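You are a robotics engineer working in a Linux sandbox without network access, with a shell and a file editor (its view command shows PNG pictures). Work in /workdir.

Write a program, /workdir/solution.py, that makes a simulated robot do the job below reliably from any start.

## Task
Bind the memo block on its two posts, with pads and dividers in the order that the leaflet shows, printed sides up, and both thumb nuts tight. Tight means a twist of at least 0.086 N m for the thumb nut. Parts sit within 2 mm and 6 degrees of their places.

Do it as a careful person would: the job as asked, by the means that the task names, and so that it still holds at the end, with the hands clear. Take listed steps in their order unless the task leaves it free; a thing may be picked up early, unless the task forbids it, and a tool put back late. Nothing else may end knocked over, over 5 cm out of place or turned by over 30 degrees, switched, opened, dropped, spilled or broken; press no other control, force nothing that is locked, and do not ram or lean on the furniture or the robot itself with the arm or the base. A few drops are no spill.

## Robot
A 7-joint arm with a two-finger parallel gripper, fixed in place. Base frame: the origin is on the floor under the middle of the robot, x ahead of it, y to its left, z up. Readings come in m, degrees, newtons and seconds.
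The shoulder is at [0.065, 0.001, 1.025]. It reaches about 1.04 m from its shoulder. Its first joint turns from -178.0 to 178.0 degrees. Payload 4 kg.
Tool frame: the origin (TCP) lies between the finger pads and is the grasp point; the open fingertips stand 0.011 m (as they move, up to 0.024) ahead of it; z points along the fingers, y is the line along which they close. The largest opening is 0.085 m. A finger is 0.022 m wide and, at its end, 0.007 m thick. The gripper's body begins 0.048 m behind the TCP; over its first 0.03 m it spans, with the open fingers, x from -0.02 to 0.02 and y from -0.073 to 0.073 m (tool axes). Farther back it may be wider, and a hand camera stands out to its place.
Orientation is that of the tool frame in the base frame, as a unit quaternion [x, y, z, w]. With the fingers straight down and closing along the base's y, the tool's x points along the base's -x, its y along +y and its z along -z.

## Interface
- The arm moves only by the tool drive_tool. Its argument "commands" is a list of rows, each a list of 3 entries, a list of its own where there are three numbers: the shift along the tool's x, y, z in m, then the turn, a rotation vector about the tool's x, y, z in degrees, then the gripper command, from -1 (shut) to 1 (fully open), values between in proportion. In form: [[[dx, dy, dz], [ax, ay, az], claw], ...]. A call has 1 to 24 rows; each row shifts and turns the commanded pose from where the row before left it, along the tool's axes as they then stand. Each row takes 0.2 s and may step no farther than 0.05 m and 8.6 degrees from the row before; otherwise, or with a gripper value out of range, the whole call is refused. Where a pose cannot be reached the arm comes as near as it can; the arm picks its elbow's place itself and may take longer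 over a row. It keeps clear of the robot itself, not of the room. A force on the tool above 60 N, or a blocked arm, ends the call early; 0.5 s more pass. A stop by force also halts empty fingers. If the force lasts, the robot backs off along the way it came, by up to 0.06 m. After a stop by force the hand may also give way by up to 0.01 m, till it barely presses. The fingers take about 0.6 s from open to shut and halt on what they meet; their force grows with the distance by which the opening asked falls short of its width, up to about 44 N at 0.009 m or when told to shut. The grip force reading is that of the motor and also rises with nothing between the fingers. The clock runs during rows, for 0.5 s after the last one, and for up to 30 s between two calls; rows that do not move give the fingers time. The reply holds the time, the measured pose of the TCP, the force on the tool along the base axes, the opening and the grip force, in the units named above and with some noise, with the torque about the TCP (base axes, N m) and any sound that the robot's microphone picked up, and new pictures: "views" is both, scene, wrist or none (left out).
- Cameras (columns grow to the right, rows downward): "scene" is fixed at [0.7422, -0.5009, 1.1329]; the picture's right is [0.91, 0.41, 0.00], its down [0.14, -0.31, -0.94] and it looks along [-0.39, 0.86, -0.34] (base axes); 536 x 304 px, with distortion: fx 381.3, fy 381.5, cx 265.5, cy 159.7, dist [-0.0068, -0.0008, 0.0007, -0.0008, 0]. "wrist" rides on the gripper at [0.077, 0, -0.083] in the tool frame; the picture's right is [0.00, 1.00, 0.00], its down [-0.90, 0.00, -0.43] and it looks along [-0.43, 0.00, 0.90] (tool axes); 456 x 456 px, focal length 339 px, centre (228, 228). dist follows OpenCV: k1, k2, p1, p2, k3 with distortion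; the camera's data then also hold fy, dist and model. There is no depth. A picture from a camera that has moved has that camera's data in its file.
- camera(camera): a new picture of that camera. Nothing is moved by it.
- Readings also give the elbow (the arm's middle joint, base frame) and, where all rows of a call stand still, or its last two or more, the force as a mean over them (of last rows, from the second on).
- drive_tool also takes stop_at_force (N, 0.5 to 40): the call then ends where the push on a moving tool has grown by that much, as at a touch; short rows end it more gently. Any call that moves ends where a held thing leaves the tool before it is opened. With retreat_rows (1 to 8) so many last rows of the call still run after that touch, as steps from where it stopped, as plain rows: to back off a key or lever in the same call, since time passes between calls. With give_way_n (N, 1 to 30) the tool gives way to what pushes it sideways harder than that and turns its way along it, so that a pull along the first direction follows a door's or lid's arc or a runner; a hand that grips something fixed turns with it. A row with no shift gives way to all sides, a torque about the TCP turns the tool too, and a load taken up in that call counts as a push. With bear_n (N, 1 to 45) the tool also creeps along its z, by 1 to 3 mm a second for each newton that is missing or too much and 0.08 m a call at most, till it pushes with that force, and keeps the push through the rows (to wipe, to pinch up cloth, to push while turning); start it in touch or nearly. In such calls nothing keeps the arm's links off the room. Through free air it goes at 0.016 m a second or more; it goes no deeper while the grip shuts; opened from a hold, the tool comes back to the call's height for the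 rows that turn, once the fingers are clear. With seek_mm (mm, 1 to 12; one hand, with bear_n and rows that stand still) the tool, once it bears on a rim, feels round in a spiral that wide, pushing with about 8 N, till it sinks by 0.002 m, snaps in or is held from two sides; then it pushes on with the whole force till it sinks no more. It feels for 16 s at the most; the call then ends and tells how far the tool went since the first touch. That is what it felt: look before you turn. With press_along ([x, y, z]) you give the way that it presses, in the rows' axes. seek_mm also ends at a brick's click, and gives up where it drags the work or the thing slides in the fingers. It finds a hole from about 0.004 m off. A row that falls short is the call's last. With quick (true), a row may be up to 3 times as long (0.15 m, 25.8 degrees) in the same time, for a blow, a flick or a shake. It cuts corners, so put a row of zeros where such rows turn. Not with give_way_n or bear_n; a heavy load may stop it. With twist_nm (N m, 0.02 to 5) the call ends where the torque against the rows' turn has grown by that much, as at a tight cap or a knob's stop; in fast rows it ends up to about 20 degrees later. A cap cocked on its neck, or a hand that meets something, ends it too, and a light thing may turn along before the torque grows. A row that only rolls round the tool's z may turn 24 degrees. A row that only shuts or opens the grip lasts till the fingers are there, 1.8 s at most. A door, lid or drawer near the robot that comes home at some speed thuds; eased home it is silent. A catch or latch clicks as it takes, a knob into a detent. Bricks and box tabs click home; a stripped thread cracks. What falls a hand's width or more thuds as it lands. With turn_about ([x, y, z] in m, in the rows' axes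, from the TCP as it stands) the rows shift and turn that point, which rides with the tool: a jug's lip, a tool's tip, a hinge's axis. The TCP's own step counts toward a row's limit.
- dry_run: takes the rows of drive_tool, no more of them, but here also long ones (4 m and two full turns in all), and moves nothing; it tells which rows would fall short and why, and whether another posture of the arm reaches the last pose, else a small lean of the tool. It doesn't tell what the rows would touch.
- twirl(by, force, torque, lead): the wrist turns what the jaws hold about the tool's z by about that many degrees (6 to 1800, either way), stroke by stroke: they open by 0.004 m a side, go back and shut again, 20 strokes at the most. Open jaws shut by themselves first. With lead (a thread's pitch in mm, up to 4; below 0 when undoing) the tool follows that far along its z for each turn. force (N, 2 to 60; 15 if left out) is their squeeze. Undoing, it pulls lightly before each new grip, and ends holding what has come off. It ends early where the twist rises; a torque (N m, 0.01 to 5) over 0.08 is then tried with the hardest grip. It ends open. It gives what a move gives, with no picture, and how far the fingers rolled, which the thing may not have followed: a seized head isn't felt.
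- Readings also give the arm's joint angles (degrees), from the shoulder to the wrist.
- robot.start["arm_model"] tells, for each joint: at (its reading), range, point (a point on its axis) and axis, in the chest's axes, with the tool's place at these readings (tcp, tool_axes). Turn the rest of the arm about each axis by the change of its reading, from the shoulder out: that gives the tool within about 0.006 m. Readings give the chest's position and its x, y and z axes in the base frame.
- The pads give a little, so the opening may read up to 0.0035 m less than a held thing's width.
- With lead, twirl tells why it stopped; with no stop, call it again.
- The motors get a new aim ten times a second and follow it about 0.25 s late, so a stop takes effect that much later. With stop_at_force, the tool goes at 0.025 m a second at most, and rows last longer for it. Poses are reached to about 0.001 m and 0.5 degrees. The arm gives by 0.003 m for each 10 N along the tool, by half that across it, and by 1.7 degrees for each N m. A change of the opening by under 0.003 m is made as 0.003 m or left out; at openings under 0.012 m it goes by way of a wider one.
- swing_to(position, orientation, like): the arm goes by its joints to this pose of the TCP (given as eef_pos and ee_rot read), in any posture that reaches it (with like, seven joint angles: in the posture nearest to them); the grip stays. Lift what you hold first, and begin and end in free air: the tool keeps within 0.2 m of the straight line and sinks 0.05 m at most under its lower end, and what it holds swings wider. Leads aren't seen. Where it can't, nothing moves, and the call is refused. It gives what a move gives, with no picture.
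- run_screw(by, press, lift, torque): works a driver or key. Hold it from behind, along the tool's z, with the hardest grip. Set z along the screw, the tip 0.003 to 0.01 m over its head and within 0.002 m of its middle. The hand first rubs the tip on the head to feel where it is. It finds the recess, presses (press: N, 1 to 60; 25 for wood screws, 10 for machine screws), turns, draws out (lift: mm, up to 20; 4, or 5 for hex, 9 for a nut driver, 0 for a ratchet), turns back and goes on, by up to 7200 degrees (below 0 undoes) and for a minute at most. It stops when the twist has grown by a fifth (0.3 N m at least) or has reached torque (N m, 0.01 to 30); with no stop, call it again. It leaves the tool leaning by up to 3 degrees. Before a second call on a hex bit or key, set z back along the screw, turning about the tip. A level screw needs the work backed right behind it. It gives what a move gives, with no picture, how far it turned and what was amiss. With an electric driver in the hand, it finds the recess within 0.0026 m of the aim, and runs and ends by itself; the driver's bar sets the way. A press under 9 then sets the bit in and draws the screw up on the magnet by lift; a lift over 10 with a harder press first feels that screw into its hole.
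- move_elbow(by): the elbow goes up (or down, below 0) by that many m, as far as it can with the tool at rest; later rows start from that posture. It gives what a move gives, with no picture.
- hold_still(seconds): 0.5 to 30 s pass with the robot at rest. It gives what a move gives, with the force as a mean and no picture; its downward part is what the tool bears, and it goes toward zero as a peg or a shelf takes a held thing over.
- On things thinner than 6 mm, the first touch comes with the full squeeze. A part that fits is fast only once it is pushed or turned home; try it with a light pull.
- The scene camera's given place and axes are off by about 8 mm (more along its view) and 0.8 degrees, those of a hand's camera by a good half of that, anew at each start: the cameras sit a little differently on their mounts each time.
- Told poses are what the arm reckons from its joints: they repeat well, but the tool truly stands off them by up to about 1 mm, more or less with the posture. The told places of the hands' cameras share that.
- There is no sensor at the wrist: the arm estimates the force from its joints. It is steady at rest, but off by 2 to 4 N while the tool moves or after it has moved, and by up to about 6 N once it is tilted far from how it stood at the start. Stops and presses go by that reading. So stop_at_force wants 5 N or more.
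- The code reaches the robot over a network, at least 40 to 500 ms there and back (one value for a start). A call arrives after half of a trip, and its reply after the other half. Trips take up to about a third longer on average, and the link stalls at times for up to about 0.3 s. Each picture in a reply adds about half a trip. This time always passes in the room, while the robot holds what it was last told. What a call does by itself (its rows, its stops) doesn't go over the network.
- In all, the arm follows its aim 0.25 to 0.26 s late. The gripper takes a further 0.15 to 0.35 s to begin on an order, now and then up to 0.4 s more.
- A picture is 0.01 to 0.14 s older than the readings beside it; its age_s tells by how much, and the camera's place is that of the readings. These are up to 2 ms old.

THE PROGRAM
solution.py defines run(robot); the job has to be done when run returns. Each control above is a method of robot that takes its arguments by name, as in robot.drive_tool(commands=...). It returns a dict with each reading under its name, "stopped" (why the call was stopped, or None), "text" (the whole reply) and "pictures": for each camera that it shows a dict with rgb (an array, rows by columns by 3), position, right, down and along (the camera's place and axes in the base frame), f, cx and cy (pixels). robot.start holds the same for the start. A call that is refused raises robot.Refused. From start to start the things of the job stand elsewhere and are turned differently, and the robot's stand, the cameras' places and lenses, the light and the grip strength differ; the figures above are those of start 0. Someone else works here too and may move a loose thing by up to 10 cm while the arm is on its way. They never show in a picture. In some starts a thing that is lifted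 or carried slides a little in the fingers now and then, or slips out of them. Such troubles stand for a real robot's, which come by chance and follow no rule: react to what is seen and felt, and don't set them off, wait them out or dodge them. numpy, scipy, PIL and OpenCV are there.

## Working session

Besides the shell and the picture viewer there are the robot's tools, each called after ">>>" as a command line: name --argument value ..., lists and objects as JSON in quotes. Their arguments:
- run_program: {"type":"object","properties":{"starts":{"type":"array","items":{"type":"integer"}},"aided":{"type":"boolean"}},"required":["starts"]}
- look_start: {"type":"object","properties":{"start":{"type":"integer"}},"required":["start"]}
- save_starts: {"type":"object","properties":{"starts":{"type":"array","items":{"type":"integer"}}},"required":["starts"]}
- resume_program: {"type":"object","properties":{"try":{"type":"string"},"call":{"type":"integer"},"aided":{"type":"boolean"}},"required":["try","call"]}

Start 0 reads:
clock: 0.0
eef_pos: [-0.0022, 0.3763, 1.0645]
ee_rot: [0.0, 1.0, 0.0, 0.0]
contact_force: [0.0, 0.0, 0.0]
ft_torque: [0.0, 0.0, 0.0]
finger_gap: 0.0853
grip_force: 0.1
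joint angles: [97.0, 10.2, -2.7, 91.8, 0.5, 78.1, 80.3]
elbow: [0.056, 0.0741, 1.4391]
chest position: [-0.0, 0.0001, 1.0248]
chest axes: [[1.0, 0.0, 0.0], [0.0, 1.0, 0.0], [0.0, 0.0, 1.0]]
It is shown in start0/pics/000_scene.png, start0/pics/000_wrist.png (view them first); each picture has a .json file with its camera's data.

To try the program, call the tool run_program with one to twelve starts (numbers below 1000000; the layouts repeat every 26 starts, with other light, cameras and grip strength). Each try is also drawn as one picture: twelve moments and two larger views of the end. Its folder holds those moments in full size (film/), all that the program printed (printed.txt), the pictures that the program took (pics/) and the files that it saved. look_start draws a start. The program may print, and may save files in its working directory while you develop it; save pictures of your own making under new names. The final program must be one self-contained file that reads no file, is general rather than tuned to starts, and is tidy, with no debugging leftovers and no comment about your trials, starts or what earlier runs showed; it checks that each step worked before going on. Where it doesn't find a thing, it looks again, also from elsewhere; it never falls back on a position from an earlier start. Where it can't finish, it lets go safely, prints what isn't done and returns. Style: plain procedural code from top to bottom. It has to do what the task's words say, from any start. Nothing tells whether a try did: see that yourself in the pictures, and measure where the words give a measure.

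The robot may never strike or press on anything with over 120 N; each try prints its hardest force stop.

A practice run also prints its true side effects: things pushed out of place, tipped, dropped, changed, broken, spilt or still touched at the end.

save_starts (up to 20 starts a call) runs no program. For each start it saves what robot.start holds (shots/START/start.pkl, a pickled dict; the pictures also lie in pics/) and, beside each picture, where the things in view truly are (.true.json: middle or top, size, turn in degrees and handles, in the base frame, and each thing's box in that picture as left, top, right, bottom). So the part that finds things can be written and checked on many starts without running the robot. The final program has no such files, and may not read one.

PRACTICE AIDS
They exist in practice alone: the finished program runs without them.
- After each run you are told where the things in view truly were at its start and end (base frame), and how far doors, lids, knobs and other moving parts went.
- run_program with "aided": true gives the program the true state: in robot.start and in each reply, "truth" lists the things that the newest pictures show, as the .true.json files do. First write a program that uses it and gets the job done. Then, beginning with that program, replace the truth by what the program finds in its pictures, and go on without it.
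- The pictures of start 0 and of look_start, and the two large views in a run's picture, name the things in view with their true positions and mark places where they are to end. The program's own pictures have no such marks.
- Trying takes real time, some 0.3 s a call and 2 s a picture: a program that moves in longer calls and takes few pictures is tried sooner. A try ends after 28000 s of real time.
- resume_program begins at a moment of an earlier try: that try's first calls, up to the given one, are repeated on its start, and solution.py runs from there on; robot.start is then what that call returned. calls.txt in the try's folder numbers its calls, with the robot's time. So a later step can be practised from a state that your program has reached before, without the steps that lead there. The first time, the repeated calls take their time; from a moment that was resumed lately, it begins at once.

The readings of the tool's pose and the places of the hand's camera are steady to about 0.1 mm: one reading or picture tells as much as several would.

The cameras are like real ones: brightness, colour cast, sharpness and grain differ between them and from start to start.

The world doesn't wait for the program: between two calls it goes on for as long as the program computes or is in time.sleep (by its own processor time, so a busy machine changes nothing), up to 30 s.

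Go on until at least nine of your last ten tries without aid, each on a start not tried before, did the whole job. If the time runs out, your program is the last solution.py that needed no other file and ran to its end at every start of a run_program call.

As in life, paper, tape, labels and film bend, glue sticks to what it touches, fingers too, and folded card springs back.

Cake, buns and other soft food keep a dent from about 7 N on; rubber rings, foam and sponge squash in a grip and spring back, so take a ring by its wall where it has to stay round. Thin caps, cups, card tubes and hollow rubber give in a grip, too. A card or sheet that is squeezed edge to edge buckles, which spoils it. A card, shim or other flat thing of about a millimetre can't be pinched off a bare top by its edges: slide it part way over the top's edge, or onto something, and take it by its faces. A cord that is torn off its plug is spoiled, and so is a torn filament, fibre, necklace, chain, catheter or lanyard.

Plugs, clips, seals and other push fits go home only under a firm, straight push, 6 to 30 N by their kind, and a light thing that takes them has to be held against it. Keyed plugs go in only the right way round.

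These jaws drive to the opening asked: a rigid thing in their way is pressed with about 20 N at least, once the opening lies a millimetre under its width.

```bash
cd /workdir; ls -laR . | head -50; cat start0/pics/*.json; nproc; free -g; python3 -c "import cv2, scipy, numpy; print(cv2.__version__, scipy.__version__, numpy.__version__)"
```

```text
.:
total 16
drwxr-xr-x  4 agent agent 4096 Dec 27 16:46 .
drwxr-xr-x 22 root  root  4096 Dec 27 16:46 ..
drwxr-xr-x  2 agent agent 4096 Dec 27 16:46 pics
drwxr-xr-x  3 agent agent 4096 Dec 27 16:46 start0

./pics:
total 8
drwxr-xr-x 2 agent agent 4096 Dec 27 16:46 .
drwxr-xr-x 4 agent agent 4096 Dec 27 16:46 ..

./start0:
total 12
drwxr-xr-x 3 agent agent 4096 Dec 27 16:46 .
drwxr-xr-x 4 agent agent 4096 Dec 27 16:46 ..
drwxr-xr-x 2 agent agent 4096 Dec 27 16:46 pics

./start0/pics:
total 548
drwxr-xr-x 2 agent agent   4096 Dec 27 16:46 .
drwxr-xr-x 3 agent agent   4096 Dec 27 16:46 ..
-rw-r--r-- 1 agent agent    278 Jan  1  1970 000_scene.json
-rw-r--r-- 1 agent agent 254083 Jan  1  1970 000_scene.png
-rw-r--r-- 1 agent agent    195 Jan  1  1970 000_wrist.json
-rw-r--r-- 1 agent agent 283377 Jan  1  1970 000_wrist.png
{"position": [0.7422, -0.5009, 1.1329], "right": [0.9126, 0.4089, 0.0], "down": [0.1373, -0.3065, -0.9419], "along": [-0.3852, 0.8596, -0.3358], "f": 381.3, "cx": 265.5, "cy": 159.7, "fy": 381.5, "dist": [-0.0068, -0.0008, 0.0007, -0.0008, 0], "model": "radial", "age_s": 0.037}{"position": [-0.0793, 0.3763, 1.1477], "right": [-0.002, 1.0, 0.0003], "down": [0.9025, 0.0017, 0.4307], "along": [0.4307, 0.0012, -0.9025], "f": 339.2, "cx": 228.0, "cy": 228.0, "age_s": 0.034}2
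               total        used        free      shared  buff/cache   available
Mem:               3           0           3           0           0           3
Swap:              0           0           0
4.12.0 1.16.1 2.3.5
```

View /workdir/start0/pics/000_scene.png

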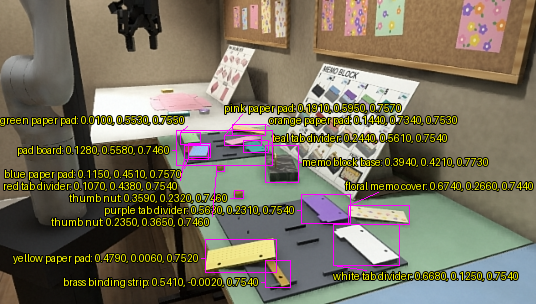

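View /workdir/start0/pics/000_wrist.png

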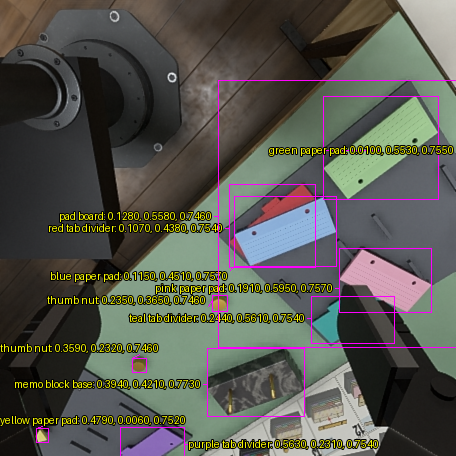

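>>> save_starts --starts '[0,1,2,3,4,5,6,7,8,9,10,11,12]'

```text
shots/0: start.pkl, pics/000_scene.true.json, pics/000_wrist.true.json
shots/1: start.pkl, pics/000_scene.true.json, pics/000_wrist.true.json
shots/2: start.pkl, pics/000_scene.true.json, pics/000_wrist.true.json
shots/3: start.pkl, pics/000_scene.true.json, pics/000_wrist.true.json
shots/4: start.pkl, pics/000_scene.true.json, pics/000_wrist.true.json
shots/5: start.pkl, pics/000_scene.true.json, pics/000_wrist.true.json
shots/6: start.pkl, pics/000_scene.true.json, pics/000_wrist.true.json
shots/7: start.pkl, pics/000_scene.true.json, pics/000_wrist.true.json
shots/8: start.pkl, pics/000_scene.true.json, pics/000_wrist.true.json
shots/9: start.pkl, pics/000_scene.true.json, pics/000_wrist.true.json
shots/10: start.pkl, pics/000_scene.true.json, pics/000_wrist.true.json
shots/11: start.pkl, pics/000_scene.true.json, pics/000_wrist.true.json
shots/12: start.pkl, pics/000_scene.true.json, pics/000_wrist.true.json
```

>>> look_start --start 1

```text
clock: 0.0
eef_pos: [0.0945, 0.4501, 1.0265]
ee_rot: [0.0, 1.0, 0.0, 0.0]
contact_force: [0.0, 0.0, 0.0]
ft_torque: [0.0, 0.0, 0.0]
finger_gap: 0.0852
grip_force: 0.0
joint angles: [83.0, 20.7, -3.5, 84.6, 1.3, 74.7, 93.4]
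elbow: [0.0829, 0.1469, 1.4178]
chest position: [0.0001, 0.0001, 1.0249]
chest axes: [[1.0, 0.0, 0.0], [0.0, 1.0, 0.0], [0.0, 0.0, 1.0]]
pictures: runs/002_start1/pics/000_scene.png, runs/002_start1/pics/000_wrist.png
```

```bash
cd /workdir; cat shots/0/pics/000_scene.true.json; echo; cat shots/0/pics/000_wrist.true.json; echo; python3 -c "
import pickle
d=pickle.load(open('shots/0/start.pkl','rb'))
for k,v in d.items():
    if k=='pictures':
        for c,p in v.items(): print(c,{kk:(vv if kk!='rgb' else vv.shape) for kk,vv in p.items()})
    else: print(k,v)
"; ls -R shots/0 runs
```

```text
{"time_s": 0.0, "things": [{"name": "memo block base", "centre": [0.394, 0.421, 0.773], "size": [0.14, 0.074, 0.067], "yaw": 118.0, "tilt": 0, "foot_top_z": [0.74, 0.807], "box": [265, 145, 298, 182]}, {"name": "blue paper pad", "centre": [0.115, 0.451, 0.757], "size": [0.12, 0.052, 0.004], "yaw": 115.0, "tilt": 0, "foot_top_z": [0.755, 0.759], "box": [188, 143, 210, 157]}, {"name": "purple tab divider", "centre": [0.563, 0.231, 0.754], "size": [0.12, 0.06, 0.002], "yaw": -45.0, "tilt": 0, "foot_top_z": [0.753, 0.755], "box": [301, 194, 350, 223]}, {"name": "green paper pad", "centre": [0.01, 0.553, 0.755], "size": [0.12, 0.052, 0.004], "yaw": -48.0, "tilt": 0, "foot_top_z": [0.753, 0.757], "box": [180, 132, 200, 144]}, {"name": "teal tab divider", "centre": [0.244, 0.561, 0.754], "size": [0.12, 0.06, 0.002], "yaw": -48.0, "tilt": 0, "foot_top_z": [0.753, 0.755], "box": [243, 140, 268, 152]}, {"name": "yellow paper pad", "centre": [0.479, 0.006, 0.752], "size": [0.12, 0.052, 0.004], "yaw": -155.0, "tilt": 12, "foot_top_z": [0.736, 0.768], "box": [205, 239, 276, 272]}, {"name": "red tab divider", "centre": [0.107, 0.438, 0.754], "size": [0.12, 0.06, 0.002], "yaw": -48.0, "tilt":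 0, "foot_top_z": [0.753, 0.755], "box": [184, 145, 208, 159]}, {"name": "orange paper pad", "centre": [0.144, 0.734, 0.753], "size": [0.12, 0.052, 0.004], "yaw": 26.0, "tilt": 10, "foot_top_z": [0.74, 0.766], "box": [232, 124, 265, 135]}, {"name": "white tab divider", "centre": [0.668, 0.125, 0.754], "size": [0.12, 0.06, 0.002], "yaw": -45.0, "tilt": 0, "foot_top_z": [0.753, 0.755], "box": [333, 224, 399, 265]}, {"name": "pink paper pad", "centre": [0.191, 0.595, 0.757], "size": [0.12, 0.052, 0.004], "yaw": 62.0, "tilt": 2, "foot_top_z": [0.753, 0.761], "box": [224, 135, 261, 145]}, {"name": "floral memo cover", "centre": [0.674, 0.266, 0.744], "size": [0.12, 0.052, 0.002], "yaw": 15.0, "tilt": 3, "foot_top_z": [0.74, 0.749], "box": [348, 205, 409, 224]}, {"name": "brass binding strip", "centre": [0.541, -0.002, 0.754], "size": [0.112, 0.014, 0.002], "yaw": -46.0, "tilt": 0, "foot_top_z": [0.753, 0.755], "box": [265, 260, 290, 287]}, {"name": "thumb nut", "centre": [0.359, 0.232, 0.746], "size": [0.022, 0.022, 0.013], "yaw": -73.0, "tilt": 0, "foot_top_z": [0.74, 0.753], "box": [234, 190, 243, 198]}, {"name": "thumb nut", "centre": [0.235, 0.365, 0.746], "size": [0.022, 0.022, 0.013], "yaw": 90.0, "tilt": 0, "foot_top_z": [0.74, 0.753], "box": [216, 165, 224, 171]}, {"name": "pad board", "centre": [0.128, 0.558, 0.746], "size": [0.286, 0.264, 0.013], "yaw": -48.0, "tilt": 0, "foot_top_z": [0.74, 0.753], "box": [176, 130, 272, 165]}]}
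{"time_s": 0.0, "things": [{"name": "memo block base", "centre": [0.394, 0.421, 0.773], "size": [0.14, 0.074, 0.067], "yaw": 118.0, "tilt": 0, "foot_top_z": [0.74, 0.807], "box": [207, 348, 304, 416]}, {"name": "blue paper pad", "centre": [0.115, 0.451, 0.757], "size": [0.12, 0.052, 0.004], "yaw": 115.0, "tilt": 0, "foot_top_z": [0.755, 0.759], "box": [234, 196, 336, 266]}, {"name": "purple tab divider", "centre": [0.563, 0.231, 0.754], "size": [0.12, 0.06, 0.002], "yaw": -45.0, "tilt": 0, "foot_top_z": [0.753, 0.755], "box": [120, 427, 184, 456]}, {"name": "green paper pad", "centre": [0.01, 0.553, 0.755], "size": [0.12, 0.052, 0.004], "yaw": -48.0, "tilt": 0, "foot_top_z": [0.753, 0.757], "box": [323, 96, 438, 199]}, {"name": "teal tab divider", "centre": [0.244, 0.561, 0.754], "size": [0.12, 0.06, 0.002], "yaw": -48.0, "tilt": 0, "foot_top_z": [0.753, 0.755], "box": [311, 296, 394, 343]}, {"name": "yellow paper pad", "centre": [0.479, 0.006, 0.752], "size": [0.12, 0.052, 0.004], "yaw": -155.0, "tilt": 12, "foot_top_z": [0.736, 0.768], "box": [36, 428, 48, 442]}, {"name": "red tab divider", "centre": [0.107, 0.438, 0.754], "size": [0.12, 0.06, 0.002], "yaw": -48.0, "tilt": 0, "foot_top_z": [0.753, 0.755], "box": [229, 184, 315, 267]}, {"name": "orange paper pad", "centre": [0.144, 0.734, 0.753], "size": [0.12, 0.052, 0.004], "yaw": 26.0, "tilt": 10, "foot_top_z": [0.74, 0.766]}, {"name": "white tab divider", "centre": [0.668, 0.125, 0.754], "size": [0.12, 0.06, 0.002], "yaw": -45.0, "tilt": 0, "foot_top_z": [0.753, 0.755]}, {"name": "pink paper pad", "centre": [0.191, 0.595, 0.757], "size": [0.12, 0.052, 0.004], "yaw": 62.0, "tilt": 2, "foot_top_z": [0.753, 0.761], "box": [339, 248, 431, 312]}, {"name": "floral memo cover", "centre": [0.674, 0.266, 0.744], "size": [0.12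, 0.052, 0.002], "yaw": 15.0, "tilt": 3, "foot_top_z": [0.74, 0.749]}, {"name": "brass binding strip", "centre": [0.541, -0.002, 0.754], "size": [0.112, 0.014, 0.002], "yaw": -46.0, "tilt": 0, "foot_top_z": [0.753, 0.755]}, {"name": "thumb nut", "centre": [0.359, 0.232, 0.746], "size": [0.022, 0.022, 0.013], "yaw": -73.0, "tilt": 0, "foot_top_z": [0.74, 0.753], "box": [132, 358, 146, 372]}, {"name": "thumb nut", "centre": [0.235, 0.365, 0.746], "size": [0.022, 0.022, 0.013], "yaw": 90.0, "tilt": 0, "foot_top_z": [0.74, 0.753], "box": [212, 295, 227, 311]}, {"name": "pad board", "centre": [0.128, 0.558, 0.746], "size": [0.286, 0.264, 0.013], "yaw": -48.0, "tilt": 0, "foot_top_z": [0.74, 0.753], "box": [218, 80, 456, 347]}]}
stopped None
text clock: 0.0
eef_pos: [-0.0022, 0.3763, 1.0645]
ee_rot: [0.0, 1.0, 0.0, 0.0]
contact_force: [0.0, 0.0, 0.0]
ft_torque: [0.0, 0.0, 0.0]
finger_gap: 0.0853
grip_force: 0.1
joint angles: [97.0, 10.2, -2.7, 91.8, 0.5, 78.1, 80.3]
elbow: [0.056, 0.0741, 1.4391]
chest position: [-0.0, 0.0001, 1.0248]
chest axes: [[1.0, 0.0, 0.0], [0.0, 1.0, 0.0], [0.0, 0.0, 1.0]]
clock 0.0
eef_pos [-0.0022, 0.3763, 1.0645]
ee_rot [0.0, 1.0, 0.0, 0.0]
contact_force [0.0, 0.0, 0.0]
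ft_torque [0.0, 0.0, 0.0]
finger_gap 0.0853
grip_force 0.1
joint angles [97.0, 10.2, -2.7, 91.8, 0.5, 78.1, 80.3]
elbow [0.056, 0.0741, 1.4391]
chest position [-0.0, 0.0001, 1.0248]
chest axes [[1.0, 0.0, 0.0], [0.0, 1.0, 0.0], [0.0, 0.0, 1.0]]
scene {'position': array([ 0.7422, -0.5009,  1.1329]), 'right': array([0.9126, 0.4089, 0.    ]), 'down': array([ 0.1373, -0.3065, -0.9419]), 'along': array([-0.3852,  0.8596, -0.3358]), 'f': 381.3, 'cx': 265.5, 'cy': 159.7, 'fy': 381.5, 'dist': array([-0.0068, -0.0008,  0.0007, -0.0008,  0.    ]), 'model': 'radial', 'age_s': 0.037, 'rgb': (304, 536, 3)}
wrist {'position': array([-0.0793,  0.3763,  1.1477]), 'right': array([-2.e-03,  1.e+00,  3.e-04]), 'down': array([0.9025, 0.0017, 0.4307]), 'along': array([ 0.4307,  0.0012, -0.9025]), 'f': 339.2, 'cx': 228.0, 'cy': 228.0, 'age_s': 0.034, 'rgb': (456, 456, 3)}
arm_model {'at': [96.99, 10.18, -2.68, 91.77, 0.48, 78.07, 80.32], 'range': [[-175.0, 175.0], [-126.0, 126.0], [-175.0, 175.0], [2.0, 145.0], [-175.0, 175.0], [-117.0, 117.0], [-175.0, 175.0]], 'point': [[0.06, 0.0, -0.1284], [0.0653, 0.0007, 0.0], [0.0671, 0.0383, 0.2071], [0.0563, 0.0742, 0.4142], [0.0156, 0.2741, 0.3711], [-0.0021, 0.3762, 0.3492], [-0.0022, 0.3762, 0.1817]], 'axis': [[0.0, 0.0, 1.0], [-0.9926, -0.1216, 0.0], [0.0215, -0.1755, -0.9843], [-0.9859, -0.1671, 0.0083], [0.1652, -0.9643, 0.2069], [-0.9856, -0.1688, 0.0], [0.0, 0.0002, 1.0]], 'slides': [False, False, False, False, False, False, False], 'tcp': [-0.0022, 0.3762, 0.0397], 'tool_axes': [[-1.0, -0.0008, 0.0], [-0.0008, 1.0, -0.0002], [0.0, -0.0002, -1.0]]}
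runs:
002_start1

runs/002_start1:
pics

runs/002_start1/pics:
000_scene.json
000_scene.png
000_wrist.json
000_wrist.png

shots/0:
pics
start.pkl

shots/0/pics:
000_scene.json
000_scene.png
000_scene.true.json
000_wrist.json
000_wrist.png
000_wrist.true.json
```

View /workdir/runs/002_start1/pics/000_scene.png

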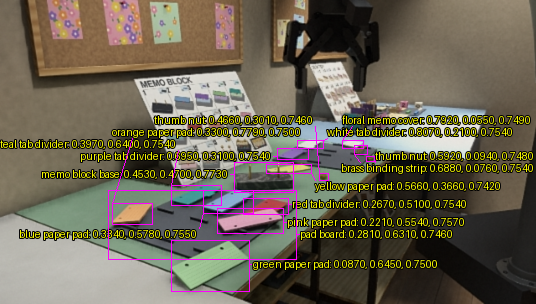

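View /workdir/runs/002_start1/pics/000_wrist.png

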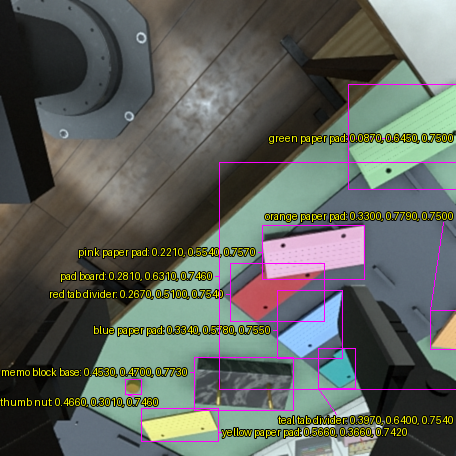

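>>> save_starts --starts '[13,14,15,16,17,18,19,20,21,22,23,24,25]'

```text
shots/13: start.pkl, pics/000_scene.true.json, pics/000_wrist.true.json
shots/14: start.pkl, pics/000_scene.true.json, pics/000_wrist.true.json
shots/15: start.pkl, pics/000_scene.true.json, pics/000_wrist.true.json
shots/16: start.pkl, pics/000_scene.true.json, pics/000_wrist.true.json
shots/17: start.pkl, pics/000_scene.true.json, pics/000_wrist.true.json
shots/18: start.pkl, pics/000_scene.true.json, pics/000_wrist.true.json
shots/19: start.pkl, pics/000_scene.true.json, pics/000_wrist.true.json
shots/20: start.pkl, pics/000_scene.true.json, pics/000_wrist.true.json
shots/21: start.pkl, pics/000_scene.true.json, pics/000_wrist.true.json
shots/22: start.pkl, pics/000_scene.true.json, pics/000_wrist.true.json
shots/23: start.pkl, pics/000_scene.true.json, pics/000_wrist.true.json
shots/24: start.pkl, pics/000_scene.true.json, pics/000_wrist.true.json
shots/25: start.pkl, pics/000_scene.true.json, pics/000_wrist.true.json
```

```bash
cd /workdir; mkdir -p tmp; cat > mont.py <<'E'
import pickle, numpy as np, cv2
for cam in ['scene','wrist']:
    ims=[]
    for s in range(26):
        d=pickle.load(open(f'shots/{s}/start.pkl','rb'))
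        im=d['pictures'][cam]['rgb'][:,:,::-1].copy()
        cv2.putText(im,str(s),(5,20),0,0.7,(0,255,255),2)
        ims.append(im)
    print(set(i.shape for i in ims))
    n=9
    for k in range(0,26,n):
        g=ims[k:k+n]
        while len(g)<n: g.append(np.zeros_like(ims[0]))
        cv2.imwrite(f'tmp/m_{cam}_{k}.png',np.vstack([np.hstack(g[i:i+3]) for i in range(0,n,3)]))
E
python3 mont.py; python3 - <<'E'
import json,pickle
for s in range(26):
    d=pickle.load(open(f'/workdir/shots/{s}/start.pkl','rb'))
    T={}
    for c in ['scene','wrist']:
        for t in json.load(open(f'/workdir/shots/{s}/pics/000_{c}.true.json'))['things']:
            T[(t['name'],tuple(t['centre']))]=t
    print('---',s,d['eef_pos'],d['ee_rot'],d['pictures']['scene']['position'],d['chest position'])
    if s<5:
      for k,t in sorted(T.items()): print('   ',t['name'],t['centre'],t['size'],t['yaw'],t['tilt'],t['foot_top_z'])
    else:
      print('   ',[(t['name'],t['centre'],t['yaw']) for k,t in T.items() if 'base' in t['name']], len(T))
E
```

```text
{(304, 536, 3)}
{(456, 456, 3)}
--- 0 [-0.0022, 0.3763, 1.0645] [0.0, 1.0, 0.0, 0.0] [ 0.7422 -0.5009  1.1329] [-0.0, 0.0001, 1.0248]
    blue paper pad [0.115, 0.451, 0.757] [0.12, 0.052, 0.004] 115.0 0 [0.755, 0.759]
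    brass binding strip [0.541, -0.002, 0.754] [0.112, 0.014, 0.002] -46.0 0 [0.753, 0.755]
    floral memo cover [0.674, 0.266, 0.744] [0.12, 0.052, 0.002] 15.0 3 [0.74, 0.749]
    green paper pad [0.01, 0.553, 0.755] [0.12, 0.052, 0.004] -48.0 0 [0.753, 0.757]
    memo block base [0.394, 0.421, 0.773] [0.14, 0.074, 0.067] 118.0 0 [0.74, 0.807]
    orange paper pad [0.144, 0.734, 0.753] [0.12, 0.052, 0.004] 26.0 10 [0.74, 0.766]
    pad board [0.128, 0.558, 0.746] [0.286, 0.264, 0.013] -48.0 0 [0.74, 0.753]
    pink paper pad [0.191, 0.595, 0.757] [0.12, 0.052, 0.004] 62.0 2 [0.753, 0.761]
    purple tab divider [0.563, 0.231, 0.754] [0.12, 0.06, 0.002] -45.0 0 [0.753, 0.755]
    red tab divider [0.107, 0.438, 0.754] [0.12, 0.06, 0.002] -48.0 0 [0.753, 0.755]
    teal tab divider [0.244, 0.561, 0.754] [0.12, 0.06, 0.002] -48.0 0 [0.753, 0.755]
    thumb nut [0.235, 0.365, 0.746] [0.022, 0.022, 0.013] 90.0 0 [0.74, 0.753]
    thumb nut [0.359, 0.232, 0.746] [0.022, 0.022, 0.013] -73.0 0 [0.74, 0.753]
    white tab divider [0.668, 0.125, 0.754] [0.12, 0.06, 0.002] -45.0 0 [0.753, 0.755]
    yellow paper pad [0.479, 0.006, 0.752] [0.12, 0.052, 0.004] -155.0 12 [0.736, 0.768]
--- 1 [0.0945, 0.4501, 1.0265] [0.0, 1.0, 0.0, 0.0] [-0.478   0.7028  1.0813] [0.0001, 0.0001, 1.0249]
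    blue paper pad [0.334, 0.578, 0.755] [0.12, 0.052, 0.004] -45.0 0 [0.753, 0.757]
    brass binding strip [0.688, 0.076, 0.754] [0.112, 0.014, 0.002] -42.0 0 [0.753, 0.755]
    floral memo cover [0.792, 0.055, 0.749] [0.12, 0.052, 0.002] 142.0 9 [0.74, 0.758]
    green paper pad [0.087, 0.645, 0.75] [0.12, 0.052, 0.004] -57.0 17 [0.74, 0.76]
    memo block base [0.453, 0.47, 0.773] [0.14, 0.074, 0.067] 84.0 0 [0.74, 0.807]
    orange paper pad [0.33, 0.779, 0.75] [0.12, 0.052, 0.004] -11.0 7 [0.74, 0.76]
    pad board [0.281, 0.631, 0.746] [0.286, 0.264, 0.013] -45.0 0 [0.74, 0.753]
    pink paper pad [0.221, 0.554, 0.757] [0.12, 0.052, 0.004] 99.0 2 [0.752, 0.761]
    purple tab divider [0.695, 0.31, 0.754] [0.12, 0.06, 0.002] -42.0 0 [0.753, 0.755]
    red tab divider [0.267, 0.51, 0.754] [0.12, 0.06, 0.002] -45.0 0 [0.753, 0.755]
    teal tab divider [0.397, 0.64, 0.754] [0.12, 0.06, 0.002] -45.0 0 [0.753, 0.755]
    thumb nut [0.466, 0.301, 0.746] [0.022, 0.022, 0.013] 152.0 0 [0.74, 0.753]
    thumb nut [0.592, 0.094, 0.748] [0.022, 0.022, 0.013] 3.0 11 [0.738, 0.757]
    white tab divider [0.807, 0.21, 0.754] [0.12, 0.06, 0.002] -42.0 0 [0.753, 0.755]
    yellow paper pad [0.566, 0.366, 0.742] [0.12, 0.052, 0.004] -75.0 0 [0.74, 0.744]
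--- 2 [0.4953, 0.2344, 0.9966] [0.0, 1.0, 0.0, 0.0] [-0.545   0.578   1.2386] [-0.0002, -0.0, 1.0247]
    blue paper pad [0.289, 0.397, 0.745] [0.12, 0.052, 0.004] -129.0 6 [0.74, 0.751]
    brass binding strip [0.618, 0.022, 0.754] [0.112, 0.014, 0.002] -45.0 0 [0.753, 0.755]
    cover board [0.631, 0.14, 0.746] [0.286, 0.264, 0.013] -45.0 0 [0.74, 0.753]
    floral memo cover [0.815, 0.131, 0.754] [0.12, 0.052, 0.002] -153.0 13 [0.74, 0.769]
    green paper pad [0.151, 0.465, 0.757] [0.12, 0.052, 0.004] -91.0 0 [0.755, 0.759]
    memo block base [0.403, 0.354, 0.773] [0.14, 0.074, 0.067] 68.0 0 [0.74, 0.807]
    memo block leaflet [0.563, 0.569, 0.873] [0.42, 0.193, 0.265] -46.0 0 [0.74, 1.005]
    orange paper pad [0.27, 0.685, 0.751] [0.12, 0.052, 0.004] -141.0 9 [0.74, 0.763]
    pink paper pad [0.051, 0.612, 0.752] [0.12, 0.052, 0.004] 98.0 8 [0.74, 0.763]
    purple tab divider [0.64, 0.255, 0.754] [0.12, 0.06, 0.002] -45.0 0 [0.753, 0.755]
    red tab divider [0.196, 0.439, 0.754] [0.12, 0.06, 0.002] -45.0 0 [0.753, 0.755]
    teal tab divider [0.326, 0.569, 0.754] [0.12, 0.06, 0.002] -45.0 0 [0.753, 0.755]
    thumb nut [0.403, 0.154, 0.746] [0.022, 0.022, 0.013] 1.0 0 [0.74, 0.753]
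    thumb nut [0.441, 0.232, 0.746] [0.022, 0.022, 0.013] 124.0 0 [0.74, 0.753]
    white tab divider [0.746, 0.149, 0.754] [0.12, 0.06, 0.002] -45.0 0 [0.753, 0.755]
    yellow paper pad [0.706, -0.013, 0.751] [0.12, 0.052, 0.004] 169.0 8 [0.74, 0.762]
--- 3 [-0.1078, 0.4468, 1.0284] [0.0, 1.0, 0.001, 0.0] [ 0.2669 -0.5928  1.2398] [-0.0001, -0.0001, 1.0248]
    blue paper pad [0.051, 0.624, 0.753] [0.12, 0.052, 0.004] 57.0 7 [0.746, 0.76]
    brass binding strip [0.559, 0.078, 0.754] [0.112, 0.014, 0.002] -41.0 0 [0.753, 0.755]
    floral memo cover [0.546, 0.093, 0.756] [0.12, 0.052, 0.002] 72.0 0 [0.755, 0.758]
    green paper pad [-0.011, 0.737, 0.746] [0.12, 0.052, 0.004] 55.0 5 [0.74, 0.751]
    memo block base [0.359, 0.461, 0.773] [0.14, 0.074, 0.067] -15.0 0 [0.74, 0.807]
    orange paper pad [0.184, 0.792, 0.75] [0.12, 0.052, 0.004] -87.0 7 [0.74, 0.76]
    pad board [0.138, 0.645, 0.746] [0.286, 0.264, 0.013] -46.0 0 [0.74, 0.753]
    pink paper pad [0.105, 0.457, 0.746] [0.12, 0.052, 0.004] 132.0 7 [0.74, 0.751]
    purple tab divider [0.564, 0.312, 0.754] [0.12, 0.06, 0.002] -41.0 0 [0.753, 0.755]
    red tab divider [0.122, 0.524, 0.754] [0.12, 0.06, 0.002] -46.0 0 [0.753, 0.755]
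    teal tab divider [0.253, 0.653, 0.754] [0.12, 0.06, 0.002] -46.0 0 [0.753, 0.755]
    thumb nut [0.253, 0.392, 0.746] [0.022, 0.022, 0.013] 178.0 0 [0.74, 0.753]
    thumb nut [0.419, 0.317, 0.746] [0.022, 0.022, 0.013] -107.0 0 [0.74, 0.753]
    white tab divider [0.677, 0.214, 0.754] [0.12, 0.06, 0.002] -41.0 0 [0.753, 0.755]
    yellow paper pad [0.72, 0.248, 0.753] [0.12, 0.052, 0.004] 17.0 9 [0.74, 0.766]
--- 4 [0.0609, 0.456, 1.0391] [0.0, 1.0, 0.001, 0.0] [ 0.7398 -0.5371  1.0675] [0.0001, 0.0, 1.0246]
    blue paper pad [0.135, 0.458, 0.757] [0.12, 0.052, 0.004] 71.0 0 [0.755, 0.759]
    brass binding strip [0.583, 0.035, 0.754] [0.112, 0.014, 0.002] -47.0 0 [0.753, 0.755]
    floral memo cover [0.755, 0.208, 0.75] [0.12, 0.052, 0.002] 158.0 11 [0.74, 0.759]
    green paper pad [0.26, 0.551, 0.756] [0.12, 0.052, 0.004] -82.0 1 [0.753, 0.76]
    memo block base [0.383, 0.407, 0.773] [0.14, 0.074, 0.067] 120.0 0 [0.74, 0.807]
    orange paper pad [0.238, 0.766, 0.746] [0.12, 0.052, 0.004] 68.0 3 [0.74, 0.752]
    pad board [0.177, 0.588, 0.746] [0.286, 0.264, 0.013] -46.0 0 [0.74, 0.753]
    pink paper pad [0.048, 0.699, 0.75] [0.12, 0.052, 0.004] -56.0 7 [0.74, 0.76]
    purple tab divider [0.61, 0.267, 0.754] [0.12, 0.06, 0.002] -46.0 0 [0.753, 0.755]
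    red tab divider [0.16, 0.467, 0.754] [0.12, 0.06, 0.002] -46.0 0 [0.753, 0.755]
    teal tab divider [0.292, 0.595, 0.754] [0.12, 0.06, 0.002] -46.0 0 [0.753, 0.755]
    thumb nut [0.353, 0.276, 0.746] [0.022, 0.022, 0.013] 153.0 0 [0.74, 0.753]
    thumb nut [0.466, 0.32, 0.746] [0.022, 0.022, 0.013] 5.0 0 [0.74, 0.753]
    white tab divider [0.714, 0.16, 0.754] [0.12, 0.06, 0.002] -41.0 0 [0.753, 0.755]
    yellow paper pad [0.582, 0.044, 0.757] [0.12, 0.052, 0.004] -168.0 0 [0.755, 0.76]
--- 5 [0.2153, 0.4066, 0.9969] [-0.001, 1.0, 0.001, 0.001] [-0.5121  0.5086  1.2957] [0.0001, 0.0001, 1.0248]
    [('memo block base', [0.375, 0.285, 0.773], 3.0)] 16
--- 6 [0.3079, 0.3421, 1.0695] [0.0, 1.0, 0.001, 0.001] [ 0.9049 -0.5769  1.2703] [0.0001, 0.0, 1.025]
    [('memo block base', [0.466, 0.306, 0.773], 178.0)] 16
--- 7 [0.2473, 0.3876, 1.0826] [0.001, 1.0, 0.001, 0.0] [ 0.8741 -0.5544  1.0609] [0.0001, 0.0001, 1.0247]
    [('memo block base', [0.494, 0.457, 0.773], 116.0)] 15
--- 8 [0.3323, 0.4, 1.012] [0.0, 1.0, 0.001, 0.0] [ 0.9191 -0.5343  1.0878] [-0.0002, 0.0001, 1.0248]
    [('memo block base', [0.477, 0.356, 0.773], -143.0)] 16
--- 9 [0.434, 0.1984, 1.0708] [0.0, 1.0, 0.001, 0.001] [-0.529   0.5083  1.3135] [0.0001, 0.0001, 1.0249]
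    [('memo block base', [0.458, 0.417, 0.773], 8.0)] 15
--- 10 [0.3849, 0.2475, 0.9919] [0.0, 1.0, 0.0, 0.0] [ 0.8194 -0.4805  1.1813] [-0.0001, -0.0001, 1.0249]
    [('memo block base', [0.442, 0.414, 0.773], -34.0)] 16
--- 11 [0.2758, 0.3679, 1.0717] [0.0, 1.0, 0.0, 0.0] [ 0.2945 -0.8554  1.1523] [-0.0002, 0.0001, 1.0247]
    [('memo block base', [0.586, 0.048, 0.773], -146.0)] 15
--- 12 [0.4445, 0.1193, 1.0358] [0.001, 1.0, 0.001, 0.0] [-0.5155  0.5508  1.1203] [-0.0, -0.0001, 1.0248]
    [('memo block base', [0.555, 0.416, 0.773], -24.0)] 15
--- 13 [-0.0636, 0.4205, 1.0263] [-0.001, 1.0, 0.0, 0.0] [-0.9364  0.6837  1.4015] [-0.0001, 0.0, 1.0247]
    [('memo block base', [0.375, 0.452, 0.773], 115.0)] 14
--- 14 [0.3757, 0.2511, 1.0009] [0.0, 1.0, 0.0, 0.001] [-0.519   0.3707  1.2247] [0.0001, -0.0, 1.0248]
    [('memo block base', [0.593, 0.428, 0.773], -46.0)] 15
--- 15 [0.2852, 0.3255, 0.9967] [0.0, 1.0, -0.001, 0.0] [ 0.8582 -0.5242  1.1404] [0.0001, 0.0001, 1.0248]
    [('memo block base', [0.37, 0.389, 0.773], 14.0)] 16
--- 16 [0.2922, 0.3824, 1.0443] [0.001, 1.0, 0.001, 0.001] [ 0.7616 -0.5032  1.2471] [-0.0, -0.0001, 1.0247]
    [('memo block base', [0.399, 0.408, 0.773], -64.0)] 16
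--- 17 [0.5045, 0.1886, 0.9998] [0.0, 1.0, 0.0, 0.0] [ 0.4279 -0.8357  1.4305] [0.0002, -0.0001, 1.0248]
    [('memo block base', [0.417, 0.334, 0.773], 52.0)] 16
--- 18 [0.22, 0.3875, 1.0043] [0.0, 1.0, 0.0, 0.0] [ 0.715  -0.4555  1.1021] [0.0002, -0.0, 1.025]
    [('memo block base', [0.441, 0.471, 0.773], -62.0)] 15
--- 19 [-0.0017, 0.4599, 1.0522] [0.001, 1.0, 0.0, 0.0] [ 0.7955 -0.5429  1.0711] [-0.0001, 0.0, 1.0247]
    [('memo block base', [0.411, 0.363, 0.773], -75.0)] 15
--- 20 [0.3771, 0.1852, 1.0258] [-0.001, 1.0, 0.0, 0.001] [ 0.7192 -0.5915  1.1393] [-0.0001, 0.0, 1.0246]
    [('memo block base', [0.542, 0.441, 0.773], 72.0)] 15
--- 21 [0.4127, 0.1685, 0.988] [0.0, 1.0, 0.0, 0.0] [-0.6072  0.4854  1.252 ] [0.0001, -0.0001, 1.0248]
    [('memo block base', [0.409, 0.401, 0.773], 117.0)] 16
--- 22 [0.0474, 0.4283, 1.0652] [0.0, 1.0, 0.0, 0.0] [ 0.8756 -0.5264  1.1514] [0.0001, -0.0, 1.0247]
    [('memo block base', [0.4, 0.423, 0.773], 66.0)] 15
--- 23 [0.4173, 0.1407, 1.0089] [0.0, 1.0, -0.001, 0.001] [-0.4741  0.3271  1.3083] [-0.0001, -0.0001, 1.0249]
    [('memo block base', [0.458, 0.396, 0.773], 29.0)] 15
--- 24 [0.2041, 0.4115, 1.0643] [-0.002, 1.0, -0.002, 0.0] [-0.5911  0.4552  1.2632] [-0.0002, -0.0, 1.0248]
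    [('memo block base', [0.409, 0.351, 0.773], 64.0)] 15
--- 25 [-0.0287, 0.3746, 1.0726] [0.0, 1.0, -0.001, 0.0] [ 0.6106 -0.5787  1.1406] [0.0001, 0.0001, 1.0248]
    [('memo block base', [0.472, 0.457, 0.773], -19.0)] 14
```

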